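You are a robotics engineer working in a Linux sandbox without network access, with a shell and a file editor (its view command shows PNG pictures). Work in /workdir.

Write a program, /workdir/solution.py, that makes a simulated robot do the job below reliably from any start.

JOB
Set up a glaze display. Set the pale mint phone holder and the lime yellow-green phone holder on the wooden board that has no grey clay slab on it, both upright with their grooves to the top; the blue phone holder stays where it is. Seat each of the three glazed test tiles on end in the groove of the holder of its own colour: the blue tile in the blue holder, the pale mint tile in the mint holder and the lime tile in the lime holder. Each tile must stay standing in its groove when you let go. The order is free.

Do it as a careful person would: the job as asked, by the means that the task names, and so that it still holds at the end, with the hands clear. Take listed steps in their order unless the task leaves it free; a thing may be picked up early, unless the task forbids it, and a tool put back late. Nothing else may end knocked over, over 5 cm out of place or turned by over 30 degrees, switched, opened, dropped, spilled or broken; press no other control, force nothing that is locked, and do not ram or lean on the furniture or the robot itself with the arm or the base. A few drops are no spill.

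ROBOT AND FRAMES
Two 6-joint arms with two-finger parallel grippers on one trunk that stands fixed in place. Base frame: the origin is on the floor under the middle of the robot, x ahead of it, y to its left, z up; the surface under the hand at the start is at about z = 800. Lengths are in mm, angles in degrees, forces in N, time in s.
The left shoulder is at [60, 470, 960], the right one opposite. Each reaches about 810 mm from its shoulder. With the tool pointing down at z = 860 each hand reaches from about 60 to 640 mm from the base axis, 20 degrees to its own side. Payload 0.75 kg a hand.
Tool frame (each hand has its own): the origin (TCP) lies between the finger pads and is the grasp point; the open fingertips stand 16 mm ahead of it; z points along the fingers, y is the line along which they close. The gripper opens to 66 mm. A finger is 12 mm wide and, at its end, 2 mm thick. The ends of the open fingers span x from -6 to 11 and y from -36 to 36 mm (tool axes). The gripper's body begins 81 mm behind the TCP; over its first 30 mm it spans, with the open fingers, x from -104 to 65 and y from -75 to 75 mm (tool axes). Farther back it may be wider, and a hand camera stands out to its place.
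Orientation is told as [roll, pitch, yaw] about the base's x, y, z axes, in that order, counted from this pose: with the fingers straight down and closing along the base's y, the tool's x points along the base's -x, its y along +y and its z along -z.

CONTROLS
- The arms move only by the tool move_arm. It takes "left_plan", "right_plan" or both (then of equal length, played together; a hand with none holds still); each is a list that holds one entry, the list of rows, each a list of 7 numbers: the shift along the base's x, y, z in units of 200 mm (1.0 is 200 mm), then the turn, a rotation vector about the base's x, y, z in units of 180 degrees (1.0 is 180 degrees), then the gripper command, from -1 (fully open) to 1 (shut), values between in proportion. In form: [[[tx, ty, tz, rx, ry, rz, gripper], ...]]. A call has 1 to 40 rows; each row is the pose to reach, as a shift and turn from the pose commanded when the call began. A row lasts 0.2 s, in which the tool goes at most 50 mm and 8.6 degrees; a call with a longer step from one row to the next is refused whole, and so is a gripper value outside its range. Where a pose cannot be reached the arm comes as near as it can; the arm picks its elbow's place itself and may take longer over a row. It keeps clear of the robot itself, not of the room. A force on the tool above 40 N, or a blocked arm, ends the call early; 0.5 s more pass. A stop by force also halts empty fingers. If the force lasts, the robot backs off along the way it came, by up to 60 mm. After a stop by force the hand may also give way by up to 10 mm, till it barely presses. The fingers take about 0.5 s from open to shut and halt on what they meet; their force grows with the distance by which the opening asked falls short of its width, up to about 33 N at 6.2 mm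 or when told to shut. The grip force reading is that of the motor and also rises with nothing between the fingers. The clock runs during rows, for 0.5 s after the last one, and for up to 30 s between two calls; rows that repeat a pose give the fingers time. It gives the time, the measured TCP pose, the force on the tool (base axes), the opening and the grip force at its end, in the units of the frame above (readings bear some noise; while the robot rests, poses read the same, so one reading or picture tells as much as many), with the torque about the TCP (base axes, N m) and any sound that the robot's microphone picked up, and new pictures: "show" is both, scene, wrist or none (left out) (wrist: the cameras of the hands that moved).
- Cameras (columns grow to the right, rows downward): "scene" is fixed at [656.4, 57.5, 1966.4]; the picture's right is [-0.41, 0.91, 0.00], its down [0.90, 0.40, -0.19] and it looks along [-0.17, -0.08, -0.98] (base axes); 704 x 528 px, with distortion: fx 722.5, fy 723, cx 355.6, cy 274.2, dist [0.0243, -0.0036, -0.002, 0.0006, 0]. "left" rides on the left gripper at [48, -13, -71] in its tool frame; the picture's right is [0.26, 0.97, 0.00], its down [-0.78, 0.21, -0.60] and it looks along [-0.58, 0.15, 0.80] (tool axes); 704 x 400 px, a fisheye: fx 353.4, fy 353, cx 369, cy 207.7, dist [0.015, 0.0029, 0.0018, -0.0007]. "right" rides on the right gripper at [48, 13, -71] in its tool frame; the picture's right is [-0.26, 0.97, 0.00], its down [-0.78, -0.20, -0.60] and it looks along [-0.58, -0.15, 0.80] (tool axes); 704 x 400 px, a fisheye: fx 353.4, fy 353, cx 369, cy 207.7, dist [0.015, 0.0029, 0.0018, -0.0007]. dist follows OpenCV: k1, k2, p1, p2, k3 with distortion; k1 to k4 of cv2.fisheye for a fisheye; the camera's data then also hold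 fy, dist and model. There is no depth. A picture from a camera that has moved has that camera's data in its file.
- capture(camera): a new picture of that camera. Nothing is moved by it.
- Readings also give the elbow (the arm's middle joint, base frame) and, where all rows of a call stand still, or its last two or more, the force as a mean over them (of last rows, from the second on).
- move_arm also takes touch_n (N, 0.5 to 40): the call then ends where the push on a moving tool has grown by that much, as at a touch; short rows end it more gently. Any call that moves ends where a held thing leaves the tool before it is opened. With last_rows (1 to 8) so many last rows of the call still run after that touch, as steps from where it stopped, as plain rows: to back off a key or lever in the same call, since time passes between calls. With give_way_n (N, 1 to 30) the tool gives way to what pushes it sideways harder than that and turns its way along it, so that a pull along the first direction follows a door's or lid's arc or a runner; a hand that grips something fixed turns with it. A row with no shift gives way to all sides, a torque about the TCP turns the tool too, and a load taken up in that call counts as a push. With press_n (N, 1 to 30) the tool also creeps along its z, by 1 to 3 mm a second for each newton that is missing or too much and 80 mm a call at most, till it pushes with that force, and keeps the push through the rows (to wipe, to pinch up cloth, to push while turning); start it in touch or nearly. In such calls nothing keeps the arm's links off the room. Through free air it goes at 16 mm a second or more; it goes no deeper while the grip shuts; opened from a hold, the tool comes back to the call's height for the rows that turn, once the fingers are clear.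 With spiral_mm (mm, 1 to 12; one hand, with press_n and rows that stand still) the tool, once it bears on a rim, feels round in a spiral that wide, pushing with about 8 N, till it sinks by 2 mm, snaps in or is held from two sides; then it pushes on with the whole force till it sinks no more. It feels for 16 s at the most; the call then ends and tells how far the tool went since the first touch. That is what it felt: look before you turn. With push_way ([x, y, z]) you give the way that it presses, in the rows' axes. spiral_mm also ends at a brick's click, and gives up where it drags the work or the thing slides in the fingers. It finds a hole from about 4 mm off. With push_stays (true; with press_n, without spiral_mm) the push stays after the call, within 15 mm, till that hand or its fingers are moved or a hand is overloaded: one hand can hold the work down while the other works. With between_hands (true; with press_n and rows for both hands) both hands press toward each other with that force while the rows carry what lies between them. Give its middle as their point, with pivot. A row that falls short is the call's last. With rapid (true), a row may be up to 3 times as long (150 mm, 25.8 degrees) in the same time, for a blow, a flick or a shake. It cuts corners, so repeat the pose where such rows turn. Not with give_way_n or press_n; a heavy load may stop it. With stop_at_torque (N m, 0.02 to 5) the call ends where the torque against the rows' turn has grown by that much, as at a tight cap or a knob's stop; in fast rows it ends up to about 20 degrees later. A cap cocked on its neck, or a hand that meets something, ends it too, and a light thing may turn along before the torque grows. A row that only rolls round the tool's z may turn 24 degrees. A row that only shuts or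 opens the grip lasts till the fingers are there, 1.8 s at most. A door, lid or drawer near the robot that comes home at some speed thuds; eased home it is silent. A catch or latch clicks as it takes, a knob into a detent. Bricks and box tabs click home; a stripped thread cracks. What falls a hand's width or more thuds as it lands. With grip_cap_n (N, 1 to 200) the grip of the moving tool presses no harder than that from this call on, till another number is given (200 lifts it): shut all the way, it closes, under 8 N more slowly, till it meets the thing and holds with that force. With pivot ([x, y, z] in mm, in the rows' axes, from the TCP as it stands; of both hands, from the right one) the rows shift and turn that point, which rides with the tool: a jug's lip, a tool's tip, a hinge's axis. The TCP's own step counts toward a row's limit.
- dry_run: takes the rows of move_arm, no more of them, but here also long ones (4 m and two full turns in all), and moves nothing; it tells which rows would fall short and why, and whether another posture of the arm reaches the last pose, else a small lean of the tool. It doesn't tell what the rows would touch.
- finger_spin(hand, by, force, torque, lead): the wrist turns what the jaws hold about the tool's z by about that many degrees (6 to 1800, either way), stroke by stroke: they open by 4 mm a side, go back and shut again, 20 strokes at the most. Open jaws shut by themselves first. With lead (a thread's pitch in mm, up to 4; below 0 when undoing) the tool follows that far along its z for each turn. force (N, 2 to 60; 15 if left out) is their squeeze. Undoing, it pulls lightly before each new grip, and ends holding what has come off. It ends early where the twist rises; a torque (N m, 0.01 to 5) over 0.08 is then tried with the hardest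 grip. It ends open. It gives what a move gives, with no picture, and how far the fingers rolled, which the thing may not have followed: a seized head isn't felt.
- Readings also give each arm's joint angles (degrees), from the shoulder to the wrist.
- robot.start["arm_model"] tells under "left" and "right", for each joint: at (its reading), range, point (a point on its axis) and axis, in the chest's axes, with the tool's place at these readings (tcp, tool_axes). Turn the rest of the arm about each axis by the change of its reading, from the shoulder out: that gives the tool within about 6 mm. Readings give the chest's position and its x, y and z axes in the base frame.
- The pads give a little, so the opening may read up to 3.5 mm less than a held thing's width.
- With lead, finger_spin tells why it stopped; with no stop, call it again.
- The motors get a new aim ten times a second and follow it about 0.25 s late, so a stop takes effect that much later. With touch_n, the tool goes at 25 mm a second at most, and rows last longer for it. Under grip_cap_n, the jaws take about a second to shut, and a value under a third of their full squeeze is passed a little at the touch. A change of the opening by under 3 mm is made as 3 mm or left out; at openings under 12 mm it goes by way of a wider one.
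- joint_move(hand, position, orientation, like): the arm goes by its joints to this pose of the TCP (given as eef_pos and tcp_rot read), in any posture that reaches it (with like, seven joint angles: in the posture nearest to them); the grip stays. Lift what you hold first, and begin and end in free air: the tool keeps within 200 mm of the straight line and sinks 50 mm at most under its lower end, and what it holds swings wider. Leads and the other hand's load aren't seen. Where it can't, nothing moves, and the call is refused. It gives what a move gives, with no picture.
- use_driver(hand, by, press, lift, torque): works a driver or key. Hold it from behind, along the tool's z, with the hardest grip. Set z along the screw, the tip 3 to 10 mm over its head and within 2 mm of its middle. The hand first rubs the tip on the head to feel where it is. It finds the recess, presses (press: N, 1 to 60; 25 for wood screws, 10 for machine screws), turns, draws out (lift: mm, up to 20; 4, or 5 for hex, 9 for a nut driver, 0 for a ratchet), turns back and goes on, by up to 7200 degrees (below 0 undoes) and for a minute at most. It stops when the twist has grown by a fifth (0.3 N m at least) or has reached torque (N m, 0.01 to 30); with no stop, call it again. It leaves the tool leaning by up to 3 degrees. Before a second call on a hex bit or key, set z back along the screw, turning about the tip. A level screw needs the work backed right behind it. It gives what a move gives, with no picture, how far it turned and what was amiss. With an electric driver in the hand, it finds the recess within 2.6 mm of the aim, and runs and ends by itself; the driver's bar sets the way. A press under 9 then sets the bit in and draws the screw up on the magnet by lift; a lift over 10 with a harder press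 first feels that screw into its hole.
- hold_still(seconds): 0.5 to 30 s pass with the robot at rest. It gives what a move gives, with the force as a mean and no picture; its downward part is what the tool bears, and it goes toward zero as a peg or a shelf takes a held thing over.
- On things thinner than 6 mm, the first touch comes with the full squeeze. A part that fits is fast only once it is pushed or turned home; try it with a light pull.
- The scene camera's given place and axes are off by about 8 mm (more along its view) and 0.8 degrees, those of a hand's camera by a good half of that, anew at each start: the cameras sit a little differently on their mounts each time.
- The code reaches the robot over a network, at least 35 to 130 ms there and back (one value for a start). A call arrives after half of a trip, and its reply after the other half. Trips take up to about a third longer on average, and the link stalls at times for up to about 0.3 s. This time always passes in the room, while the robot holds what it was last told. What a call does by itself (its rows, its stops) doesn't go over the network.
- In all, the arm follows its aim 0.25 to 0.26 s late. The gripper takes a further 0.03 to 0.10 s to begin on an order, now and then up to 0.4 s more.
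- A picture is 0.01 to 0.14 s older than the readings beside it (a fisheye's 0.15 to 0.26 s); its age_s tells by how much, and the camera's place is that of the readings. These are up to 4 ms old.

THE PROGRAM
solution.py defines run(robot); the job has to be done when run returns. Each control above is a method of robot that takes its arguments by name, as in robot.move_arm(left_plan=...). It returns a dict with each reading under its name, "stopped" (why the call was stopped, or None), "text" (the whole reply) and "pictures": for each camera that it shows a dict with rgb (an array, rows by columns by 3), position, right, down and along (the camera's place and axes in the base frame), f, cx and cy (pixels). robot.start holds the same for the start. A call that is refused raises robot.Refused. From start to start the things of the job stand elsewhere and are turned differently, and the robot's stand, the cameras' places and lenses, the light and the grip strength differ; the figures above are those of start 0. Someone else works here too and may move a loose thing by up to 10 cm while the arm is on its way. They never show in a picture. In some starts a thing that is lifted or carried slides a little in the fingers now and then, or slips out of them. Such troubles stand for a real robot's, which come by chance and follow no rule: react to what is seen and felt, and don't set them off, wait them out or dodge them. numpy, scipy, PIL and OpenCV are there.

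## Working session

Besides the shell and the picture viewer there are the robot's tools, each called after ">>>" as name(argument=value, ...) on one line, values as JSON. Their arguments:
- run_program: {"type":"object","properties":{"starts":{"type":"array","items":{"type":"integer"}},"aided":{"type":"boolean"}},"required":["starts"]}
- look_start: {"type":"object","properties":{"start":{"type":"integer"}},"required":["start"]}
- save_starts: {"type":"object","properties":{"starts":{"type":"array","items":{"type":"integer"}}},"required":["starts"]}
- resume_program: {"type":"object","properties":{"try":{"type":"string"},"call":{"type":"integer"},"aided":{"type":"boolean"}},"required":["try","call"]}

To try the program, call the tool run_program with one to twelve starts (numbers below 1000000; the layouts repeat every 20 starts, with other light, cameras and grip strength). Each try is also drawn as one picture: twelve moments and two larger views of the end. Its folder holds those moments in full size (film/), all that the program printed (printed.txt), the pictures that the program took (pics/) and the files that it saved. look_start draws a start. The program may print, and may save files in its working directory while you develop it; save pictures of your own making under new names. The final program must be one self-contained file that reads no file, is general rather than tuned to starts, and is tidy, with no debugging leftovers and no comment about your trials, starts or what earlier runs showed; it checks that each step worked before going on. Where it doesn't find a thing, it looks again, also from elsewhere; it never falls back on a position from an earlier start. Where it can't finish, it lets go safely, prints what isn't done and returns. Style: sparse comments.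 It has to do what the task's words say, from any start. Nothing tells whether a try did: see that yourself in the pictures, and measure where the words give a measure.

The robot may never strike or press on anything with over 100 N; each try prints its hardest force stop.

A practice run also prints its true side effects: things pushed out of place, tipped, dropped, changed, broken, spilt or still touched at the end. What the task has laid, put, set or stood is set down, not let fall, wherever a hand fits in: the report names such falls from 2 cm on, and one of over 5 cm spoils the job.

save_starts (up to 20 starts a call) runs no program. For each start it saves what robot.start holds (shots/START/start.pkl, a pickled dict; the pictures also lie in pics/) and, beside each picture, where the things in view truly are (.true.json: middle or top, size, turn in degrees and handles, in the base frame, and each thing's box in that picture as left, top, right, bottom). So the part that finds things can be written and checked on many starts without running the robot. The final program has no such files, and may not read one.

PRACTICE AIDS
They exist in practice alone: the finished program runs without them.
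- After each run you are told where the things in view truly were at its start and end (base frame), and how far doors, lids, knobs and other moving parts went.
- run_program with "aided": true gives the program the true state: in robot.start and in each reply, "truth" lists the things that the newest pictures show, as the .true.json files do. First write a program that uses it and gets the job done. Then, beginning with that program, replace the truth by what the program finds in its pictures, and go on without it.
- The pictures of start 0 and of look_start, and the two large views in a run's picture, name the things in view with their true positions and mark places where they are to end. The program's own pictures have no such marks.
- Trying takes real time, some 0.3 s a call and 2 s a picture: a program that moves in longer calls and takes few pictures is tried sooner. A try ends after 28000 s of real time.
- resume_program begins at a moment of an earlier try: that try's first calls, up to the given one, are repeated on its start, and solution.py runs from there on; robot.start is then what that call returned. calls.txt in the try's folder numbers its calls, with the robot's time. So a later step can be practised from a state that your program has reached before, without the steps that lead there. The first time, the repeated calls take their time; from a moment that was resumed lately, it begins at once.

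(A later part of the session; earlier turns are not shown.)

```bash
cd /workdir; cat src/c_arm.py src/d_world.py
```

```text
# ---------------------------------------------------------------- arms

DOWN = np.diag([-1.0, 1.0, -1.0])
JOINTS = [0, 1, 3, 4, 5, 6]


def tool_pose(reply, hand):
    axes = Rotation.from_euler("xyz", reply[f"{hand}_tcp_rot"], degrees=True).as_matrix()
    return frame(reply[f"{hand}_eef_pos"], axes @ DOWN)


class Linkage:
    """Kinematics of a six-joint arm with a ball wrist."""

    def __init__(self, start, hand):
        model = start["arm_model"][hand]
        chest = frame(start["chest position"], np.array(start["chest axes"]).T)
        self.limits = np.radians(model["range"])[JOINTS]
        self.points = place(chest, model["point"])[JOINTS]
        self.axes = unit(np.array(model["axis"])[JOINTS] @ chest[:3, :3].T)
        self.tool = chest @ frame(model["tcp"], Rotation.from_matrix(np.array(model["tool_axes"]).T).as_matrix())
        tool, points, axes = self.forward(-np.radians(model["at"])[JOINTS])
        # With all joints at zero, forearm and hand point straight up.
        self.axes = np.round(axes)
        self.signs = self.axes.sum(1)
        self.shoulder = points[1]
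        self.upper = (points[2] - points[1]) * (1, 0, 1)
        self.forearm = np.linalg.norm(points[4] - points[2])
        self.hand_length = np.linalg.norm(tool[:3, 3] - points[4])
        elbow = self.shoulder + self.upper
        wrist = elbow + Z * self.forearm
        self.points = np.array([self.shoulder, self.shoulder, elbow, wrist, wrist, wrist])
        self.tool = frame(wrist + Z * self.hand_length, np.round(tool[:3, :3]))

    def forward(self, angles):
        """The tool's pose, and a point on and the direction of each joint's axis."""
        motion, points, axes = np.eye(4), [], []
        for point, axis, angle in zip(self.points, self.axes, angles):
            points.append(place(motion, point))
            axes.append(motion[:3, :3] @ axis)
            rotation = turn(axis * angle)
            motion = motion @ frame(point - rotation @ point, rotation)
        return motion @ self.tool, np.array(points), np.array(axes)

    def solve(self, pose):
        """Joint angles for a tool pose, with the elbow up and the wrist bent down; None if too far."""
        wrist = pose[:3, 3] - self.hand_length * pose[:3, 2] - self.shoulder
        upper, distance = np.linalg.norm(self.upper), np.linalg.norm(wrist)
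        cosine = (distance ** 2 - upper ** 2 - self.forearm ** 2) / (2 * upper * self.forearm)
        if abs(cosine) > 1:
            return None
        bend, crook = np.arccos(cosine), np.arctan2(self.upper[0], self.upper[2])
        swing = np.arctan2(wrist[1], wrist[0])
        lean = (np.arctan2(np.hypot(wrist[0], wrist[1]), wrist[2]) - crook
                - np.arctan2(self.forearm * np.sin(bend), upper + self.forearm * cosine))
        rest = (turn(Z * swing) @ turn(Y * (lean + bend + crook))).T @ pose[:3, :3] @ self.tool[:3, :3].T
        return self.signs * (swing, lean, bend + crook, np.arctan2(rest[1, 2], rest[0, 2]),
                             np.arccos(np.clip(rest[2, 2], -1, 1)), np.arctan2(rest[2, 1], -rest[2, 0]))

    def loads(self, angles):
        """Rough gravity torque on each joint, N m."""
        tool, points, axes = self.forward(angles)
        masses = ((1, 0.8, (points[1] + points[2]) / 2), (2, 0.8, (points[2] + points[4]) / 2),
                  (5, 0.75, place(tool, (-10, 0, -120))))
        moments = [sum(mass * np.cross(middle - points[joint], -Z) for last, mass, middle in masses
                       if last >= joint) for joint in range(6)]
        return (np.array(moments) * axes).sum(1) * 9.81e-3


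class Arm:
    """Leads one arm along joint readings, making up for the sag and the friction of its joints."""

    SAG = np.array([0, 0.2, 0.1, 0.6, 0.7, 0]) * DEG
    FRICTION = np.array([0.14, 0.45, 0.2, 0.2, 0.25, 0.2]) * DEG
    LOAD_FRICTION = np.array([0, 0.1, 0.1, 0, 0, 0]) * DEG

    def __init__(self, robot, hand):
        self.robot, self.hand = robot, hand
        self.linkage = Linkage(robot.start, hand)
        self.learnt = np.zeros((2, 6))
        self.opening = OPENING
        self.read(robot.start)
        self.command = tool_pose(robot.start, hand)

    def read(self, reply):
        coarse = np.radians(reply[f"{self.hand}_joint angles"])[JOINTS]
        fine = self.linkage.solve(tool_pose(reply, self.hand))
        self.angles = fine if fine is not None and np.abs(fine - coarse).max() < 2 * DEG else coarse
        self.width = reply[f"{self.hand}_gripper_width"]

    def aim(self, angles, way):
        """The pose to command for these readings, each joint coming from below (1) or above (-1)."""
        loads = self.linkage.loads(angles)
        lag = self.SAG * loads - way * (self.FRICTION + self.LOAD_FRICTION * np.abs(loads))
        lag += (self.learnt[0] * (1 - way) + self.learnt[1] * (1 + way)) / 2
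        return self.linkage.forward(angles - lag)[0]

    def play(self, poses):
        steps = []
        for before, pose in zip([self.command] + poses, poses):
            change = difference(pose, before)
            count = int(max(np.linalg.norm(change[:3]) / 45, np.linalg.norm(change[3:]) / (7.4 * DEG))) + 1
            steps += [nudged(before, change * (k + 1) / count) for k in range(count)]
        while steps:
            rows = []
            while steps and len(rows) < 40 and (not rows or np.linalg.norm(rows[-1][3:6]) < 0.55):
                pose = steps.pop(0)
                change = difference(pose, self.command) / np.repeat([200, np.pi], 3)
                rows.append([*change.tolist(), 1 - 2 * self.opening / OPENING])
            self.order(self.robot.move_arm, pose, **{f"{self.hand}_plan": [rows]})

    def order(self, control, pose, **arguments):
        try:
            reply = control(**arguments)
        except self.robot.Refused as refusal:
            raise Trouble(f"the {self.hand} arm refused: {refusal}") from None
        self.read(reply)
        self.command = tool_pose(reply, self.hand) if reply["stopped"] else pose
        if reply["stopped"]:
            raise Trouble(f"the {self.hand} arm stopped: {reply['stopped']}")

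    def follow(self, path, free=True):
        """Goes through the readings and ends at rest; moves in free air refine the joints' model."""
        at, way, poses = self.angles, np.zeros(6), []
        for angles in path:
            moving = np.abs(angles - at) > 0.03 * DEG
            way, at = np.where(moving, np.sign(angles - at), way), np.where(moving, angles, at)
            poses.append(self.aim(angles, way))
        self.play(poses + [poses[-1]] * 3 + ([self.aim(path[-1], 0)] if free else []))
        if free:
            miss = np.clip(self.angles - path[-1], -0.5 * DEG, 0.5 * DEG)
            self.learnt += 0.6 * miss * np.array([way < 0, way > 0])
            self.learnt = np.clip(self.learnt, -1.2 * DEG, 1.2 * DEG)

    def relax(self):
        self.play([self.aim(self.angles, 0)])

    def grip(self, opening):
        self.opening = opening
        self.play([self.command] * 3)

    def ease_open(self, opening):
        """Lets the squeeze fade first, so that what is held settles without a kick."""
        for step in self.width + np.array([-3.4, -0.3, 3]):
            self.grip(float(np.clip(step, 0, opening)))
        self.grip(opening)

    def jump(self, angles):
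        """Goes to these readings by the joints, which also settles what pose is commanded."""
        pose = self.aim(angles, 0)
        euler = Rotation.from_matrix(pose[:3, :3] @ DOWN).as_euler("xyz", degrees=True)
        self.order(self.robot.joint_move, pose, hand=self.hand, position=pose[:3, 3].tolist(),
                   orientation=euler.tolist(), like=np.insert(angles / DEG, 2, 0).tolist())


# ---------------------------------------------------------------- what is where

def spreads(shift, angle):
    return np.r_[np.broadcast_to(shift, 3), np.broadcast_to(angle, 3) * DEG]


def best_of(matches):
    return max(matches, key=lambda match: match[0])


LOOSE = spreads((50, 50, 0.2), (0.15, 0.15, 15))
WOBBLE = spreads(3.0, 0.6)
CELL = 2.5


class World:
    """Kalman filter over the things' poses, the cameras' mounts and the arms' errors."""

    def __init__(self, start, arms):
        self.arms = arms
        self.mean, self.covariance = np.zeros(0), np.zeros((0, 0))
        self.mounts, self.mount_state, self.arm_state, self.wobble, self.seen_at = {}, {}, {}, {}, {}
        for name, data in start["pictures"].items():
            axes = np.column_stack([data["right"], data["down"], data["along"]])
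            pose = frame(data["position"], Rotation.from_matrix(axes).as_matrix())
            if name in arms:
                self.mounts[name] = inverse(tool_pose(start, name)) @ pose
                self.mount_state[name] = self.add_state(spreads(4.5, 0.35))
                offsets, sags = np.array([0.7, 1.5, 2, 2.5, 3, 3]), np.array([0, 0.15, 0.3, 1.5, 1.5, 0])
                self.arm_state[name] = self.add_state(np.r_[offsets * DEG, sags * DEG, 5, 5, 5])
                self.wobble[name] = self.add_state(WOBBLE)
                self.seen_at[name] = arms[name].angles
            else:
                self.mounts[name] = pose
                self.mount_state[name] = self.add_state(spreads((8, 8, 15), 0.6))
        length, width, thickness = np.array(TILE_SIZE) / 2
        tile, glaze = ([box((-length, length), (-width, width), (bottom, thickness))]
                       for bottom in (-thickness, thickness - GLAZE))
        depth, breadth, height = BOARD_SIZE
        board = [box((-depth / 2, depth / 2), (-breadth / 2, breadth / 2), (0, height))]
        self.board = Thing("board", "wood", board, 0.3, spacing=8)
        self.tiles = {colour: Thing("tile", colour, tile, 0.25, coloured=glaze) for colour in COLOURS}
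        self.holders = {colour: Thing("holder", colour, holder_solids(**HOLDERS[colour]), 0.7)
                        for colour in COLOURS}
        self.things = [self.board, *self.holders.values(), *self.tiles.values()]
        for thing in self.things:
            thing.state = self.add_state(LOOSE)
        self.fingers = {side: finger_solids(side) for side in (1, -1)}

    def add_state(self, spread):
        old = len(self.mean)
        self.mean = np.r_[self.mean, np.zeros(len(spread))]
        self.covariance = np.pad(self.covariance, (0, len(spread)))
        state = np.arange(old, len(self.mean))
        self.covariance[state, state] = np.square(spread) + 1e-12
        return state

    def put(self, thing, pose, spread=LOOSE, hand=None, groove=None):
        """Starts a thing's pose afresh; it is given in the axes of the hand or holder, if there is one."""
        thing.origin, thing.hand, thing.groove = pose, hand, groove
        self.mean[thing.state] = 0
        self.covariance[thing.state, :] = self.covariance[:, thing.state] = 0
        self.covariance[thing.state, thing.state] = spread ** 2

    def doubt(self, thing, spread):
        self.covariance[thing.state, thing.state] += spread ** 2

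    def own_pose(self, thing):
        return thing.origin if thing.state is None else nudged(thing.origin, self.mean[thing.state])

    def pose(self, thing):
        pose = self.own_pose(thing)
        if thing.groove:
            return self.pose(thing.groove) @ pose
        return self.hand_pose(thing.hand) @ pose if thing.hand else pose

    def joint_errors(self, hand, angles):
        errors = self.mean[self.arm_state[hand]]
        return errors[:6] + errors[6:12] * self.arms[hand].linkage.loads(angles)

    def tool_error(self, hand, angles):
        kept = self.likeness(hand, angles)
        return kept * self.mean[self.wobble[hand]] + np.r_[self.mean[self.arm_state[hand][12:]], 0, 0, 0]

    def likeness(self, hand, angles):
        """How much of the unexplained error at the last picture still holds in this posture."""
        apart = np.linalg.norm((angles - self.seen_at[hand]) * (1, 1, 0.6, 0.6, 0.6, 0.4))
        return np.exp(-(apart / (35 * DEG)) ** 1.5)

    def hand_pose(self, hand, angles=None):
        """Where the tool truly is at these joint readings."""
        arm = self.arms[hand]
        angles = arm.angles if angles is None else angles
        pose = arm.linkage.forward(angles + self.joint_errors(hand, angles))[0]
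        return nudged(pose, self.tool_error(hand, angles))

    def angles_for(self, hand, pose):
        """The joint readings at which the tool truly has this pose; None out of reach."""
        linkage = self.arms[hand].linkage
        angles = linkage.solve(shifted(pose, -self.mean[self.arm_state[hand][12:]]))
        for _ in range(2):
            if angles is None:
                return None
            true = linkage.solve(nudged(pose, -self.tool_error(hand, angles)))
            angles = None if true is None else true - self.joint_errors(hand, angles)
        return angles

    def camera_pose(self, camera):
        mount = nudged(self.mounts[camera], self.mean[self.mount_state[camera]])
        return self.hand_pose(camera) @ mount if camera in self.arms else mount

    def motions(self, state, origin, hand):
        """How a body that stands in the room or rides on a hand moves with each state."""
        result = np.zeros((6, len(self.mean)))
        carrier = np.eye(4)
        if hand:
            arm = self.arms[hand]
            carrier = self.hand_pose(hand)
            _, points, axes = arm.linkage.forward(arm.angles)
            joints = np.vstack([np.cross(points, axes).T, axes.T])
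            result[:, self.arm_state[hand]] = np.hstack(
                [joints, joints * arm.linkage.loads(arm.angles), np.eye(6)[:, :3]])
            result[:, self.wobble[hand]] = twists(carrier[:3, 3])
        if state is not None:
            result[:, state] = twists(origin, carrier[:3, :3])
        return result

    def advance(self, hand):
        angles, state = self.arms[hand].angles, self.wobble[hand]
        kept = min(self.likeness(hand, angles), 0.995)
        self.mean[state] *= kept
        self.covariance[state, :] *= kept
        self.covariance[:, state] *= kept
        self.covariance[state, state] += (1 - kept ** 2) * WOBBLE ** 2
        self.seen_at[hand] = angles

    def finger_things(self, hand):
        things = []
        for side, solids in self.fingers.items():
            finger = Thing("finger", "dark", solids[:1], 0.1, spacing=8)
            finger.origin, finger.hand = frame(Y * side * self.arms[hand].width / 2), hand
            things.append(finger)
        return things

    def hidden(self, picture, camera, but):
        """Mask of the pixels where the fingers or other known things are in the way."""
        view = inverse(self.camera_pose(camera))
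        mask = np.zeros(picture.size, np.uint8)
        for thing in self.things:
            if thing.origin is not None and thing is not but and thing is not self.board:
                picture.cover(thing.solids, view @ self.pose(thing), mask)
        if camera in self.arms and (but is None or but.kind != "finger"):
            for side, solids in self.fingers.items():
                pose = view @ self.hand_pose(camera) @ frame(Y * side * self.arms[camera].width / 2)
                picture.cover(solids, pose, mask)
        return grown(mask, 3 if camera in self.arms else 1)

    def fit(self, picture, camera, things, reach):
        """Fits the things' outlines to the picture, starting `reach` pixels off at the most.

        Updates the filter, and returns for each thing the share of its outline that was found.
        """
        prior, prior_information = self.mean.copy(), np.linalg.inv(self.covariance)
        view = self.camera_pose(camera)
        moves = self.motions(self.mount_state[camera], view[:3, 3], camera if camera in self.arms else None)
        relative = [self.motions(thing.state, self.pose(thing)[:3, 3], thing.hand) - moves for thing in things]
        reaches = [int(r) for r in reach * 0.62 ** np.arange(8) if r > 4] + [4, 3, 3]
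        for reach in reaches:
            view = self.camera_pose(camera)
            slopes, offsets, noises, owners, counts = [], [], [], [], []
            for number, thing in enumerate(things):
                mask = self.hidden(picture, camera, thing)
                points, outward, pixels, normals, gains = picture.contour(thing, inverse(view) @ self.pose(thing))
                counts.append(0)
                if len(points) == 0:
                    continue
                offset, seen = picture.edges_near(thing.score(picture) * (mask == 0), pixels, normals, reach)
                sides = pixels + np.array([-3, 3])[:, None, None] * normals
                counts[-1] = int((sample(mask, sides).max(0) == 0).sum())
                points, outward = place(view, points), outward @ view[:3, :3].T
                slope = gains[:, None] * np.hstack([outward, np.cross(points, outward)]) @ relative[number]
                slopes.append(slope[seen])
                offsets.append(offset[seen])
                noises.append(np.hypot(0.6, gains[seen] * thing.roughness))
                owners.append(np.full(seen.sum(), number))
            if not slopes:
                return np.zeros(len(things))
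            slopes, offsets, noises, owners = map(np.concatenate, (slopes, offsets, noises, owners))
            # Neighbouring points share their errors, so a thing counts as a limited number of them.
            shares = np.minimum(1, 30 / np.bincount(owners, minlength=1).clip(1))[owners]
            step = np.zeros(len(prior))
            for scale in (reach / 2, reach / 4, reach / 6):
                misses = offsets - slopes @ step
                weights = shares / noises ** 2 / (1 + (misses / np.maximum(scale, 1.5 * noises)) ** 2) ** 2
                weights /= max(1, reach / 6) ** 2
                information = prior_information + slopes.T @ (slopes * weights[:, None])
                step = np.linalg.solve(information, slopes.T @ (weights * offsets)
                                       + prior_information @ (prior - self.mean))
            self.mean = self.mean + step
        covariance = np.linalg.inv(information)
        self.covariance = (covariance + covariance.T) / 2
        close = np.abs(offsets - slopes @ step) < np.maximum(1.5, 2 * noises)
        found = np.bincount(owners[close], minlength=len(things))
        return np.minimum(found / np.maximum(counts, 24), 1)

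    def top_view(self, picture, camera, image, middle, cells):
        """An image as seen from above on the level plane through the middle."""
        xs, ys = (np.arange(-n, n + 1) * CELL for n in cells)
        points = np.stack(np.meshgrid(xs, ys, [0], indexing="ij"), -1)[:, :, 0] + middle
        return sample(image, picture.project(place(inverse(self.camera_pose(camera)), points)))

    def search(self, picture, camera, thing, score, middle, radius, yaws):
        """For each yaw, the merit (1 at best) and the level pose at which the thing matches best."""
        eye = self.camera_pose(camera)[:3, 3] - middle
        rise = thing.points[:, 2].max() - (thing.size[2] / 2 if thing.kind == "holder" else 0)
        reach = int((np.linalg.norm(thing.size[:2]) / 2 + thing.size[2]) / CELL) + 5
        cells = (np.broadcast_to(radius, 2) / CELL).astype(int)
        score = (score * (self.hidden(picture, camera, thing) == 0)).astype(np.float32)
        plan = self.top_view(picture, camera, score, middle + Z * rise, cells + reach)
        if camera not in self.arms:
            # From afar, a groove or a gleam would cut a thing in two.
            plan = -grown(-grown(plan, 5), 5)
        matches = []
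        for yaw in yaws:
            inside = np.zeros((2 * reach + 1,) * 2, np.uint8)
            for solid in thing.solids:
                rays = solid.points @ turn(Z * yaw).T - eye
                shadow = (eye + rays * (rise - eye[2]) / rays[:, 2:])[:, 1::-1] / CELL + reach
                cv2.fillConvexPoly(inside, cv2.convexHull(np.round(shadow * 8).astype(np.int32)), 1, shift=3)
            ring = grown(inside, 4) - inside
            kernel = (inside / inside.sum() - ring / ring.sum()).astype(np.float32) / 2
            merits = cv2.matchTemplate(plan, kernel, cv2.TM_CCORR)
            spot = np.unravel_index(merits.argmax(), merits.shape)
            matches.append((merits.max(), flat_pose(*(middle[:2] + (spot - cells) * CELL), middle[2], yaw)))
        return matches

    def on_board(self, points, margin=0.0):
        local = place(inverse(self.pose(self.board)), points)
        return bool((np.abs(local[..., :2]) < self.board.size[:2] / 2 - margin).all())

    def resting(self, thing, position):
        """The position at the height where the thing lies there."""
        level = TABLE + BOARD_SIZE[2] * (thing is not self.board and self.on_board(position))
        return np.array([*position[:2], level - thing.points[:, 2].min()])

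    def choose(self, picture, camera, thing, poses, spread, reach):
        """Fits the thing from each of the poses and keeps the best."""
        before, results = (self.mean.copy(), self.covariance.copy()), []
        for pose in poses:
            self.mean, self.covariance = (array.copy() for array in before)
            self.put(thing, pose, spread, thing.hand)
            results.append((self.fit(picture, camera, [thing], reach)[0], self.own_pose(thing)))
        self.mean, self.covariance = before
        self.put(thing, best_of(results)[1], spread, thing.hand)

    def coverage(self, picture, camera, thing, poses):
        """For each pose, the thing's colour score summed over the pixels that it would show in, and their count."""
        visible = (self.hidden(picture, camera, thing) == 0).astype(np.uint8)
        score, view = thing.score(picture).astype(np.float32), inverse(self.camera_pose(camera))
        for pose in poses:
            mask = picture.cover(thing.coloured, view @ pose) & visible
            count = cv2.countNonZero(mask)
            yield cv2.mean(score, mask)[0] * count, count

    def slips(self, picture, thing):
        """The likeliest poses of a thing that has slid in the fingers."""
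        poses = [frame(FINGERTIP, turn(Y * angle * DEG)) @ shifted(self.own_pose(thing), (x, 0, z) - FINGERTIP)
                 for x, z, angle in itertools.product(range(-12, 13, 4), range(-8, 21, 4), range(-32, 33, 8))]
        sums = [total for total, _ in self.coverage(picture, thing.hand, thing, self.hand_pose(thing.hand) @ poses)]
        return [poses[k] for k in np.argsort(sums)[:-5:-1]]
```

```bash
cd /workdir; cat src/e_plan.py
```

```text
# ---------------------------------------------------------------- planning

MAP_MIDDLE, MAP_CELLS = np.array([500.0, 0.0, TABLE]), (200, 360)
CLUTTER_HEIGHT = 95.0
LEAN = 1 * DEG
TILE_TILTS = (42, 34, 26, 18, 50, 58)
DETOUR_COST = 3.0
Plan = collections.namedtuple("Plan", "cost hand grip opening goal")
NO_PLAN = Plan(np.inf, None, None, None, None)


def lattice(xs, ys, zs):
    return np.array(list(itertools.product(xs, ys, zs)), float)


BODY = np.vstack([
    lattice((30, 48, 66), (-36, -12, 12, 36), (-60, -95)),
    lattice((-30, 30), np.linspace(-75, 75, 9), (-81, -111)),
    lattice((-104, -80, -55), (-25, 0, 25), (-96, -123, -150)),
    lattice((-35, 35), (-35, 35), (-140, -170, -200, -230)),
])


@functools.lru_cache
def finger_points(opening):
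    wedge, root = (solid.points for solid in finger_solids(1))
    tips, ends = wedge[[0, 1, 2, 3]], wedge[[4, 6, 5, 7]]
    points = np.vstack([tips + (ends - tips) * share for share in np.linspace(0, 1, 7)] + [root])
    points = points + Y * opening / 2
    return np.vstack([points, points * (1, -1, 1)])


def leaning(tilt, azimuth):
    """Tool axes with the fingers leaning towards the azimuth; the camera is below them if tilt > 0."""
    return turn(Z * azimuth) @ turn(-Y * tilt) @ DOWN


def pinch(point, axes):
    """The tool's pose with the fingertips at a point."""
    return frame(point - axes @ FINGERTIP, axes)


def look_pose(grasp):
    return grasp @ frame((18, 0, -75))


def retreat_pose(release):
    return release @ frame((0, 0, -50))


class Planner:
    """Chooses grips and goals, and leads the hands over a height map of the table."""

    def __init__(self, world):
        self.world = world
        self.clutter = np.zeros([2 * n + 1 for n in MAP_CELLS], np.uint8)

    @staticmethod
    def cells(points):
        cells = np.round((points[..., :2] - MAP_MIDDLE[:2]) / CELL).astype(int) + MAP_CELLS
        return np.clip(cells, 0, 2 * np.array(MAP_CELLS))

    def note_clutter(self, picture):
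        """Whatever covers the table and is not one of the job's things counts as tall."""
        world = self.world
        known = picture.cover(world.board.solids, inverse(world.camera_pose("scene")) @ world.pose(world.board))
        known = grown(known | world.hidden(picture, "scene", None), 3)
        covered = (~picture.bare & (known == 0)).astype(np.uint8)
        clutter = world.top_view(picture, "scene", covered, MAP_MIDDLE + Z * 45, MAP_CELLS)
        clutter[:self.cells(world.pose(world.board)[:3, 3] - X * 200)[0]] = 0
        self.clutter = grown(1 - grown(1 - clutter, 10), 13)

    def heights(self, skip, margin):
        heights = np.full(self.clutter.shape, TABLE, np.float32)
        heights[:self.cells(X * 185)[0]] = TABLE + 36
        for arm in self.world.arms.values():
            cv2.circle(heights, self.cells(arm.linkage.shoulder)[::-1].tolist(), int(100 / CELL), TABLE + 110, -1)
        shapes = [place(self.world.pose(thing), solid.points) for thing in self.world.things
                  if thing.origin is not None and thing.hand is None and thing not in skip
                  for solid in thing.solids]
        for points in sorted(shapes, key=lambda points: points[:, 2].max()):
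            rim = cv2.convexHull(self.cells(points)[:, ::-1].astype(np.int32))
            cv2.fillConvexPoly(heights, rim, float(points[:, 2].max()))
        return grown(heights, int(margin / CELL))

    def gaps(self, heights, points):
        return points[:, 2] - heights[tuple(self.cells(points).T)]

    def strain(self, hand, pose):
        """Grows as a joint nears its end or the arm its full stretch; infinite out of reach."""
        angles = self.world.angles_for(hand, pose)
        if angles is None:
            return np.inf
        _, shoulder, elbow, forearm, wrist, roll = angles / DEG
        room = np.array([64 - shoulder, (elbow - 34) * 0.7, 165 - elbow, 169 - abs(forearm), wrist - 16, 119 - wrist,
                         169 - abs(roll)])
        return np.exp(-room / 10).sum() if room.min() > 0 else np.inf

    def cost(self, hand, poses, fingers, heights):
        total = 0
        for pose in poses:
            total += self.strain(hand, pose)
            if total == np.inf:
                break
            body, tips = place(pose, BODY), place(pose, fingers)
            gap = self.gaps(heights, body).min()
            if gap < 8 or self.gaps(heights, tips).min() < -1:
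                return np.inf
            points = np.vstack([body, tips])
            depth = (self.clutter[tuple(self.cells(points).T)] * (TABLE + CLUTTER_HEIGHT - points[:, 2])).max()
            total += 3 * np.exp(-gap / 8) + 3 * np.clip(depth / 25, 0, 1)
        return total

    def holder_grips(self, holder):
        """Grips on a roll, one finger in the groove: (cost, tool in the holder's axes, opening)."""
        for roll, extra in (("big", 0), ("small", 2.5)):
            start, end, height = HOLDERS[holder.colour][roll]
            for side, along, across in itertools.product((1, -1), (0, -14, 14, -28, 28, -40, 40),
                                                         (0, -8, 8, -15, 15, -23, 23)):
                axes = turn(Y * across * DEG) @ leaning(along * DEG, side * np.pi / 2)
                point = np.array([(start + end) / 2, 0, height / 2]) + axes[:, 2] * (5 if roll == "big" else 2)
                yield extra + ((along + 10) / 40) ** 2 + (across / 14) ** 2, pinch(point, axes), end - start + 14

    @staticmethod
    def tile_grips(tilts=TILE_TILTS):
        """Grips across the width, with the fingers leaning towards the end that is to go down."""
        for end, tilt in itertools.product((0, np.pi), tilts):
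            point = np.array([-13 * np.clip(tilt / 26, -1, 1), 0, 5 * np.sin(abs(tilt) * DEG) - TILE_SIZE[2] / 2])
            grip = frame(axes=turn(Z * end)) @ pinch(point, leaning(tilt * DEG, 0))
            yield ((tilt - tilts[0]) / 18) ** 2, grip, OPENING

    def holder_goals(self, holder, heights):
        """Free places on the board, best at its near corners and turned so that a tile is easy to seat."""
        world = self.world
        board = world.pose(world.board)
        others = [world.pose(other) for other in (*world.holders.values(), *world.tiles.values())
                  if other is not holder and other.origin is not None and not other.groove]
        goals = []
        for x, y, yaw in itertools.product((-56, 0, 56), (-97, -50, 0, 50, 97), range(0, 360, 90)):
            pose = board @ flat_pose(x, y, BOARD_SIZE[2], yaw * DEG)
            rim = place(pose, lattice(np.linspace(-41, 41, 5), np.linspace(-38, 38, 5), [0]))
            if all(np.abs(place(inverse(other), rim)[:, :2]).max(1).min() > 49 for other in others):
                _, grip, opening = next(self.tile_grips())
                seating = min(extra + self.cost(hand, [seat @ grip], finger_points(opening), heights)
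                              for extra, seat in self.seats(holder.colour, pose, grip) for hand in HANDS)
                away = np.linalg.norm(pose[:2, 3] - world.pose(holder)[:2, 3])
                goals.append(((x + 56) / 30 + (97 - abs(y)) / 20 + (yaw % 180) / 90 + away / 100 + seating, pose))
        return sorted(goals, key=lambda goal: goal[0])[:14]

    @staticmethod
    def seats(colour, holder_pose, grip):
        """The tile's poses in its groove, with the end down that the fingers lean to; the big roll is best."""
        return [(1 - side, holder_pose @ seat_pose(colour, side, LEAN, np.sign(grip[0, 2]))) for side in (1, -1)]

    def spare_places(self, tile):
        """Places for a tile on the bare table, the nearest first."""
        heights = self.heights([tile], 60) + grown(self.clutter, 24)
        spots = lattice(np.arange(260, 501, 40), np.arange(-400, 401, 40), [TABLE + TILE_SIZE[2] / 2])
        spots = spots[heights[tuple(self.cells(spots).T)] == TABLE]
        return sorted(spots, key=lambda spot: np.linalg.norm(spot - self.world.pose(tile)[:3, 3]))

    def picks(self, pose, grips, heights):
        picks = []
        for hand, (extra, grip, opening) in itertools.product(HANDS, grips):
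            if np.linalg.norm(pose[:3, 3] - self.world.arms[hand].linkage.shoulder) < 780:
                cost = self.cost(hand, [pose @ grip, look_pose(pose @ grip)], finger_points(opening), heights)
                picks.append(Plan(cost + extra, hand, grip, opening, None))
        return sorted(picks, key=lambda pick: pick.cost)[:60]

    def best_pair(self, picks, goals_for, heights):
        best = NO_PLAN
        for pick in picks:
            for extra, goal in goals_for(pick.grip):
                if pick.cost + extra < best.cost:
                    release = goal @ pick.grip
                    poses = [release, shifted(release, Z * 45), retreat_pose(release)]
                    cost = pick.cost + extra + self.cost(pick.hand, poses, finger_points(pick.opening), heights)
                    best = min(best, pick._replace(cost=cost, goal=goal), key=lambda plan: plan.cost)
        return best

    def seating(self, tile, pose, heights):
        seats = functools.partial(self.seats, tile.colour, self.world.pose(self.world.holders[tile.colour]))
        return self.best_pair(self.picks(pose, self.tile_grips(), heights), seats, heights)

    def detour(self, tile, heights):
        """A way to lay the tile where a good grip for seating it can be had."""
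        goals = []
        for spot, yaw in itertools.product(self.spare_places(tile)[:60:4], np.arange(6) * 30 * DEG):
            pose, away = flat_pose(*spot, yaw), np.linalg.norm(spot - self.world.pose(tile)[:3, 3])
            cost = self.seating(tile, pose, heights).cost + away / 150 + DETOUR_COST
            goals += [(cost, pose), (cost, pose @ flat_pose(0, 0, 0, np.pi))]
        goals.sort(key=lambda goal: goal[0])
        picks = self.picks(self.world.pose(tile), self.tile_grips((12, 0, 26, -14, 42, -28)), heights)
        return self.best_pair(picks, lambda grip: goals[:40], heights)

    def plan(self, thing):
        """The best way to take a thing and to put it where it belongs, or on its way there."""
        pose, heights = self.world.pose(thing), self.heights([thing], 5)
        if thing.kind == "holder":
            goals = self.holder_goals(thing, heights)
            plan = self.best_pair(self.picks(pose, self.holder_grips(thing), heights), lambda grip: goals, heights)
        else:
            plan = self.seating(thing, pose, heights)
            if plan.cost > DETOUR_COST + 2 and not thing.groove:
                plan = min(plan, self.detour(thing, heights), key=lambda plan: plan.cost)
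        if plan.hand is None:
            raise Trouble(f"no way to take the {thing.name} and set it in place")
        return plan

    def view(self, point, distance, hands=HANDS, facing=None):
        """A hand and a pose for it from which its camera sees the point from above, or aslant from one side."""
        heading, spread, slants = 0, 25, ((0, -36), (10, -46), (20, -56))
        if facing is not None:
            heading, spread, slants = np.arctan2(-facing[1], -facing[0]), 12, ((48, -62), (48, 12))
        heights, views = self.heights([], 20), []
        for hand, (zenith, tilt), step in itertools.product(hands, np.radians(slants), range(-3, 4)):
            azimuth = heading + step * spread * DEG
            axes = leaning(tilt, azimuth + np.pi * (tilt < 0))
            eye = point + distance * turn(Z * azimuth) @ turn(-Y * zenith) @ Z
            pose = frame(eye - axes @ (self.world.mounts[hand][:3, 3] * (1, 0, 1)), axes)
            cost = self.cost(hand, [shifted(pose, -Z * 15)], finger_points(OPENING), heights)
            views.append((-cost - zenith - abs(step) / 6 - hands.index(hand) / 2, hand, pose))
        merit, hand, pose = best_of(views)
        if merit == -np.inf:
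            raise Trouble("no hand can look there")
        return hand, pose

    def carried(self, hand):
        """Points of a hand and of what it holds, in the tool's axes."""
        world = self.world
        return np.vstack([BODY, finger_points(world.arms[hand].width)] + [
            place(world.own_pose(thing), thing.points) for thing in world.things if thing.hand == hand])

    def cleared(self, hand, pose, margin):
        """The pose, raised till hand and load are clear of everything below."""
        gap = self.gaps(self.heights([], 20), place(pose, self.carried(hand))).min()
        return shifted(pose, Z * max(margin - gap, 0))

    def route(self, hand, end, margin):
        """Readings from here to the end, straight in the joints, with the shoulder lifting where needed."""
        world, arm, points = self.world, self.world.arms[hand], self.carried(hand)
        heights = np.maximum(self.heights([], 20), self.clutter * np.float32(TABLE + CLUTTER_HEIGHT))
        fine = np.linspace(arm.angles, end, 13)
        poses = [arm.linkage.forward(angles)[0] for angles in fine]
        changes = np.array([difference(*pair) for pair in zip(poses, poses[1:])]).reshape(-1, 2, 3)
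        count = int(12 * (np.linalg.norm(changes, axis=2).max(0) / (28, 6.5 * DEG)).max()) + 2
        path = np.linspace(arm.angles, end, count + 1)
        levels = np.linspace(*(world.hand_pose(hand, angles)[2, 3] for angles in (arm.angles, end)), count + 1)
        lifts = np.zeros(count + 1)
        for k in range(1, count):
            for _ in range(3):
                pose = world.hand_pose(hand, path[k] - np.eye(6)[1] * lifts[k])
                need = max(margin - self.gaps(heights, place(pose, points)).min(), levels[k] - pose[2, 3])
                lifts[k] += need / max(np.linalg.norm(pose[:2, 3] - arm.linkage.shoulder[:2]), 200)
        order = np.arange(count + 1)
        lifts = (lifts - 3 * DEG * np.maximum(np.abs(order - order[:, None]) - 1, 0)).max(1)
        rise = [arm.angles - np.eye(6)[1] * lift for lift in np.arange(0, lifts[0], 3 * DEG)[1:]]
        fall = [end - np.eye(6)[1] * lift for lift in np.arange(0, max(lifts[-1], 1e-6), 3 * DEG)[::-1]]
        return rise + list(path - np.eye(6)[1] * lifts[:, None]) + fall
```

```bash
cd /workdir; cat src/f_job.py
```

```text
# ---------------------------------------------------------------- the job

SETTLED = spreads((1.5, 1.5, 0.2), (0.15, 0.15, 1.5))
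IN_HAND = spreads((2.5, 0.7, 2.5), (2, 3, 1.5))
GAP = 0.5
UPRIGHT, PROPPED = 14 * DEG, 36 * DEG


class Job:
    def __init__(self, robot):
        self.robot = robot
        self.arms = {hand: Arm(robot, hand) for hand in HANDS}
        self.world = World(robot.start, self.arms)
        self.planner = Planner(self.world)
        self.out = set()
        self.calibrated, self.examined = set(), set()
        self.leans, self.checked = {}, set()
        self.taken_at = None

    # ---- moving

    def angles_for(self, hand, pose):
        angles = self.world.angles_for(hand, pose)
        limits = self.arms[hand].linkage.limits
        if angles is None or (angles < limits[:, 0]).any() or (angles > limits[:, 1]).any():
            raise Trouble(f"a pose is out of the {hand} arm's reach")
        return angles

    def travel(self, hand, pose, margin=25):
        for other in self.out - {hand}:
            self.park(other)
        self.out.add(hand)
        self.arms[hand].follow(self.planner.route(hand, self.angles_for(hand, pose), margin))

    def slide(self, hand, pose, free=True, step=12):
        """Moves the tool in a straight line."""
        start = self.world.hand_pose(hand)
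        change = difference(pose, start)
        count = int(max(np.linalg.norm(change[:3]) / step, np.linalg.norm(change[3:]) / (4 * DEG))) + 1
        path = [self.angles_for(hand, nudged(start, change * (k + 1) / count)) for k in range(count)]
        self.arms[hand].follow(path, free)

    def reach(self, hand, pose, within=1.5):
        """Goes to the pose, then trims the miss sideways; small steps in height only stick and slip."""
        self.slide(hand, pose)
        for _ in range(2):
            miss = difference(pose, self.world.hand_pose(hand))
            if np.linalg.norm(miss[:2]) < within and abs(miss[2]) < 4 and np.linalg.norm(miss[3:]) < DEG:
                return
            self.slide(hand, shifted(pose, -Z * miss[2] * (abs(miss[2]) < 4)))

    def touch_down(self, hand, pose, early=0):
        """Lowers the tool to the pose and on till it is held up, then takes the pressure off."""
        for depth in range(4 - early, 18, 4):
            self.slide(hand, shifted(pose, -Z * depth), free=False, step=4)
            if self.world.hand_pose(hand)[2, 3] > pose[2, 3] - depth + (3.5 if depth > 0 else 6):
                self.arms[hand].relax()
                return
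        raise Trouble("nothing was felt below the hand")

    def rest_angles(self, hand):
        linkage = self.arms[hand].linkage
        azimuth = np.sign(linkage.shoulder[1]) * 35 * DEG
        return linkage.solve(frame(linkage.shoulder + turn(Z * azimuth) @ (290, 0, 50), leaning(0, azimuth)))

    def park(self, hand):
        self.arms[hand].follow(self.planner.route(hand, self.rest_angles(hand), 30))
        self.out.discard(hand)

    # ---- looking

    def picture(self, camera):
        if camera in self.arms:
            self.world.advance(camera)
        return Picture(self.robot.capture(camera=camera)["pictures"][camera])

    def fit(self, picture, camera, reach):
        """Fits all known things; returns the share of each one's outline that was found."""
        things = [thing for thing in self.world.things
                  if thing.origin is not None and thing.hand in (None, camera) and not thing.groove]
        return dict(zip(things, self.world.fit(picture, camera, things, reach)))

    def spot(self, picture, camera, thing, score):
        """Looks for a thing that lies anywhere within reach, and notes it if it has moved."""
        world = self.world
        merit, pose = best_of(world.search(picture, camera, thing, score, np.array([490, 0, TABLE]),
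                                           (320, 520), np.arange(-90, 90, 15) * DEG))
        merit, pose = best_of(world.search(picture, camera, thing, score, world.resting(thing, pose[:3, 3]),
                                           30, yaw_of(pose) + np.arange(-12, 13, 3) * DEG))
        if merit > 0.65 and not self.stays(thing, pose):
            self.relocate(thing, pose)
        return merit > 0.65

    def survey(self):
        """Brings all places up to date from the scene camera, with both arms out of the way."""
        for hand in list(self.out):
            self.park(hand)
        world, picture = self.world, self.picture("scene")
        if not self.spot(picture, "scene", world.board, world.board.match(picture)) and world.board.origin is None:
            return
        missing = [thing for thing in world.things[1:] if not self.spot(picture, "scene", thing, thing.match(picture))]
        board = picture.cover(world.board.solids, inverse(world.camera_pose("scene")) @ world.pose(world.board))
        for tile in missing:
            if tile.kind == "tile" and not tile.groove:
                self.spot(picture, "scene", tile, np.maximum(tile.match(picture), picture.glare) * (board == 0))
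        self.fit(picture, "scene", 6)
        self.planner.note_clutter(picture)

    def stays(self, thing, pose):
        if thing.origin is None or thing.groove:
            return False
        known, period = self.world.pose(thing), np.pi / 2 if thing.kind == "holder" else np.pi
        twist = (yaw_of(pose) - yaw_of(known) + period / 2) % period - period / 2
        return np.linalg.norm(pose[:3, 3] - known[:3, 3]) < 10 and abs(twist) < 14 * DEG

    def relocate(self, thing, pose):
        """Notes that a thing lies elsewhere, or with no pose that it is lost."""
        self.world.put(thing, pose)
        self.examined.discard(thing)
        self.leans.pop(thing, None)
        self.checked.clear()
        tile = self.world.tiles.get(thing.colour)
        if pose is None and tile and tile.groove is thing:
            self.relocate(tile, None)

    def sweep(self, thing):
        """Looks over the table with the hands' cameras."""
        for x, y in itertools.product((480, 310), (0, -280, 280)):
            hand, pose = self.planner.view(np.array([x, y, TABLE]), 300)
            self.travel(hand, pose)
            picture = self.picture(hand)
            if self.spot(picture, hand, thing, thing.match(picture)):
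                return
        raise Trouble(f"the {thing.name} is not in view")

    def calibrate(self, hand):
        """Looks down on the board: the fingers tell the camera's mount, the board the arm's errors."""
        world = self.world
        self.travel(*self.planner.view(world.pose(world.board)[:3, 3] - X * 15, 205, [hand]))
        picture = self.picture(hand)
        if world.fit(picture, hand, world.finger_things(hand), 40).min() < 0.2:
            raise Trouble(f"the {hand} fingers were not seen")
        world.fit(picture, hand, [world.board], 70)
        self.calibrated.add(hand)
        if world.holders["blue"].origin is not None:
            self.find(picture, hand, world.holders["blue"])

    def find(self, picture, hand, thing):
        """Finds a thing near its supposed place in a hand's picture, and which way a holder faces."""
        world, pose = self.world, self.world.pose(thing)
        score, middle = thing.score(picture), world.resting(thing, pose[:3, 3])
        turns = yaw_of(pose) + np.arange(4 if thing.kind == "holder" else 1) * np.pi / 2
        poses = [best_of(world.search(picture, hand, thing, score, middle, 40, yaw + np.arange(-21, 22, 3) * DEG))[1]
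                 for yaw in turns]
        world.choose(picture, hand, thing, poses, LOOSE, 12)
        if self.fit(picture, hand, 20)[thing] < 0.5:
            self.relocate(thing, None)
            raise Trouble(f"the {thing.name} is not where it was")
        self.examined.add(thing)

    def examine(self, holder):
        hand, pose = self.planner.view(self.world.pose(holder)[:3, 3], 190)
        self.travel(hand, pose)
        self.find(self.picture(hand), hand, holder)

    def track(self, hand, thing, reach=14):
        """Looks again, makes sure that the thing is where it is thought to be, and returns all shares."""
        world, picture = self.world, self.picture(hand)
        if any(other.hand == hand for other in world.things) and self.arms[hand].width < 12:
            raise Trouble(f"the {hand} hand has lost its load")
        world.doubt(thing, IN_HAND if thing.hand else SETTLED)
        shares = self.fit(picture, hand, reach)
        if thing.hand and thing.kind == "tile" and shares[thing] < 0.8:
            world.choose(picture, hand, thing, [world.own_pose(thing)] + world.slips(picture, thing), IN_HAND, 24)
            shares = self.fit(picture, hand, reach)
        if shares[thing] < 0.4:
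            self.examined.discard(thing)
            raise Trouble(f"the {thing.name} is not where it should be")
        return shares

    def judge(self, tile):
        """Looks how a tile stands in its groove, from where its top shows clear of the holder."""
        world, holder = self.world, tile.groove
        side, hands = np.sign(tile.origin[0, 2]), sorted(HANDS, key=lambda hand: hand not in self.out)
        middle = world.pose(holder) @ seat_pose(tile.colour, side, 0)
        hand, pose = self.planner.view(middle[:3, 3] + Z * 30, 190, hands, middle[:3, 2])
        self.travel(hand, pose)
        picture = self.picture(hand)
        world.doubt(holder, SETTLED)
        self.fit(picture, hand, 24)
        states = [(0, gap) for gap in (0, 2, 4, 7, 10)] + [(lean, 0) for lean in (10, 20, 27, 30, 33, 38, 42, 46)]
        poses = [shifted(seat_pose(tile.colour, side, lean * DEG), (side * gap, along, 0))
                 for lean, gap in states for along in range(-16, 17, 2)]
        covers = world.coverage(picture, hand, tile, world.pose(holder) @ poses)
        total, count, pose = best_of((*cover, pose) for cover, pose in zip(covers, poses))
        self.leans.pop(tile, None)
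        if total < max(120, 0.5 * count):
            raise Trouble(f"the {tile.name} was not seen in its groove")
        world.put(tile, pose, groove=holder)
        self.leans[tile] = tilt_of(pose[:3, 0])
        self.checked.add(tile)

    # ---- handling

    def approach(self, thing):
        """Brings a hand before the thing and returns the plan for it."""
        world, plan = self.world, self.planner.plan(thing)
        for _ in range(4):
            hand = plan.hand
            self.travel(hand, look_pose(world.pose(thing) @ plan.grip))
            if thing.groove:
                self.track(hand, thing.groove, 20)
            else:
                self.find(self.picture(hand), hand, thing)
            plan = self.planner.plan(thing)
            miss = difference(look_pose(world.pose(thing) @ plan.grip), world.hand_pose(hand))
            if plan.hand == hand and np.linalg.norm(miss[:3]) < 45 and np.linalg.norm(miss[3:]) < 22 * DEG:
                return plan
        raise Trouble(f"the {thing.name} could not be approached")

    def take(self, thing):
        world, plan = self.world, self.approach(thing)
        hand, arm, groove = plan.hand, self.arms[plan.hand], thing.groove
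        flat = thing.kind == "tile" and not groove
        self.checked.clear()
        self.leans.pop(thing, None)
        arm.opening = plan.opening
        grasp = world.pose(thing) @ plan.grip
        self.slide(hand, shifted(grasp, Z * 14) if flat else grasp @ frame((0, 0, -34)))
        self.track(hand, groove or thing)
        if flat:
            self.touch_down(hand, world.pose(thing) @ plan.grip)
        else:
            self.reach(hand, world.pose(thing) @ plan.grip, 3)
        self.track(hand, groove or thing)
        held = inverse(world.hand_pose(hand)) @ world.pose(thing)
        arm.grip(0)
        if abs(arm.width - (TILE_SIZE[1] if thing.kind == "tile" else plan.opening - 14)) > 6:
            raise Trouble(f"the grip on the {thing.name} is {arm.width:.0f} mm wide")
        # Shutting squares the thing up between the fingers.
        planned = inverse(plan.grip)
        world.put(thing, nudged(planned, difference(held, planned) * (1, 0, 1, 0, 1, 0)), IN_HAND, hand)
        self.taken_at = None if groove else world.hand_pose(hand)
        lengthwise = world.pose(thing)[:3, 0]
        way = lengthwise * np.sign(lengthwise[2]) if groove else Z
        self.slide(hand, shifted(world.hand_pose(hand), way * 24), step=5)
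        if not groove:
            self.track(hand, thing)
        return plan

    def let_go(self, thing):
        """Opens, draws the hand back and returns where the thing was left."""
        hand, pose = thing.hand, self.world.pose(thing)
        arm = self.arms[hand]
        self.world.put(thing, pose)
        arm.ease_open(OPENING if thing.kind == "tile" else min(arm.width + 13, OPENING))
        self.slide(hand, retreat_pose(self.world.hand_pose(hand)), step=8)
        arm.opening = OPENING
        return pose

    def lay(self, thing, goal):
        world, hand = self.world, thing.hand
        self.travel(hand, shifted(goal, Z * 26) @ inverse(world.own_pose(thing)), 24)
        self.taken_at = goal @ inverse(world.own_pose(thing))
        self.track(hand, thing)
        self.touch_down(hand, goal @ inverse(world.own_pose(thing)))
        pose = self.let_go(thing)
        world.put(thing, flat_pose(*world.resting(thing, pose[:3, 3]), yaw_of(pose)))
        self.track(hand, thing)

    def stand(self, tile, goal):
        """Lowers the tile in the middle of the groove and stands it upright, with a roll close behind it."""
        world, planner, hand, holder = self.world, self.planner, tile.hand, self.world.holders[tile.colour]
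        seat = inverse(world.pose(holder)) @ goal
        homeward = unit((self.arms[hand].linkage.shoulder - goal[:3, 3]) * (1, 1, 0))

        def release(height, gap=4.5):
            above = shifted(seat, (gap * np.sign(seat[0, 2]), 0, height))
            return world.pose(holder) @ above @ inverse(world.own_pose(tile))

        for _ in range(3):
            # Beside the holder, the whole tile shows against other colours.
            self.travel(hand, planner.cleared(hand, shifted(release(62), homeward * 85), 24), 24)
            self.track(hand, tile)
            if planner.gaps(planner.heights([], 0), place(release(0), BODY)).min() < 2:
                raise Trouble(f"the {tile.name} has slid too far in the fingers")
            self.travel(hand, release(52), 15)
            self.track(hand, holder, 20)
            self.reach(hand, release(40))
            if self.track(hand, holder)[tile] > 0.5:
                break
        self.reach(hand, release(13))
        self.track(hand, holder)
        self.slide(hand, release(5, GAP), step=3)
        self.touch_down(hand, release(0, GAP))
        self.track(hand, holder)
        self.let_go(tile)
        world.put(tile, seat, groove=holder)
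        self.judge(tile)

    def set_holder(self, holder):
        self.lay(holder, self.take(holder).goal)

    def seat_tile(self, tile):
        goal = self.take(tile).goal
        if tilt_of(goal[:3, 2]) < 20 * DEG:
            self.lay(tile, goal)
        else:
            self.stand(tile, goal)

    def put_down(self, thing):
        """Sets a held thing back by feel; a tile out of a groove goes onto the bare table."""
        hand, pose = thing.hand, self.taken_at
        if pose is None:
            pick = Plan(0, hand, inverse(self.world.own_pose(thing)), OPENING, None)
            goals = [(k / 4, flat_pose(*spot, yaw)) for k, spot in enumerate(self.planner.spare_places(thing)[:12])
                     for yaw in np.arange(12) * 30 * DEG]
            goal = self.planner.best_pair([pick], lambda grip: goals, self.planner.heights([], 5)).goal
            if goal is None:
                raise Trouble(f"no room to put the {thing.name} down")
            pose = goal @ pick.grip
        self.travel(hand, shifted(pose, Z * 34), 30)
        self.touch_down(hand, pose, early=24)
        self.let_go(thing)

    def free(self, hand):
        """Gets a hand empty and out of the way after a step that failed."""
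        world, arm = self.world, self.arms[hand]
        held = next((thing for thing in world.things if thing.hand == hand), None)
        if held and arm.width > 12:
            self.put_down(held)
        elif held:
            self.slide(hand, shifted(world.hand_pose(hand), Z * 50))
        elif self.planner.gaps(self.planner.heights([], 20), place(world.hand_pose(hand), FINGERTIP[None]))[0] < 15:
            if arm.opening == 0:
                arm.grip(min(arm.width + 13, OPENING))
            self.slide(hand, retreat_pose(world.hand_pose(hand)))
        if held:
            self.relocate(held, None)
        arm.opening = OPENING
        self.park(hand)

    def recover(self):
        for _ in range(3):
            try:
                for hand in list(self.out):
                    self.free(hand)
                return
            except Trouble as trouble:
                print(trouble)

    # ---- what is next

    def placed(self, holder):
        return holder.origin is not None and self.world.on_board(place(self.world.pose(holder), holder.points))

    def steps(self):
        """The steps that are left and can be taken now, in order, each with the number of tries it gets."""
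        world = self.world
        if world.board.origin is None:
            yield self.sweep, world.board, 2
            return
        yield from ((self.calibrate, hand, 3) for hand in HANDS if hand not in self.calibrated)
        for colour in ("mint", "lime", "blue"):
            holder = world.holders[colour]
            if holder.origin is None:
                yield self.sweep, holder, 3
            elif not self.placed(holder) and colour != "blue":
                yield self.set_holder, holder, 8
        for tile in sorted(world.tiles.values(), key=lambda tile: self.leans.get(tile, np.pi) < UPRIGHT):
            holder = world.holders[tile.colour]
            if holder.origin is None or not (self.placed(holder) or tile.colour == "blue"):
                continue
            if holder not in self.examined:
                yield self.examine, holder, 6
            elif tile.origin is None:
                yield self.sweep, tile, 3
            elif not tile.groove:
                yield self.seat_tile, tile, 9
            elif tile in self.leans and self.leans[tile] > UPRIGHT:
                yield self.seat_tile, tile, 4 if self.leans[tile] < PROPPED else 9
            elif tile not in self.checked:
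                yield self.judge, tile, 5

    def work(self):
        for hand, arm in self.arms.items():
            arm.jump(self.rest_angles(hand))
        tries = collections.Counter()
        while True:
            self.survey()
            steps = [(step, subject) for step, subject, most in self.steps() if tries[step, subject] < most]
            if not steps:
                return
            step, subject = steps[0]
            tries[step, subject] += 1
            try:
                step(subject)
            except Trouble as trouble:
                print(trouble)
                self.recover()

    def report(self):
        undone = [f"the {holder.name} is not on the board" for holder in self.world.holders.values()
                  if not self.placed(holder)]
        undone += [f"the {tile.name} does not stand in its groove" for tile in self.world.tiles.values()
                   if self.leans.get(tile, np.pi) > PROPPED]
        print("Not done: " + "; ".join(undone) if undone else "The display is set up.")


def run(robot):
    job = Job(robot)
    try:
        job.work()
    except Trouble as trouble:
        print(trouble)
        job.recover()
    job.report()
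```

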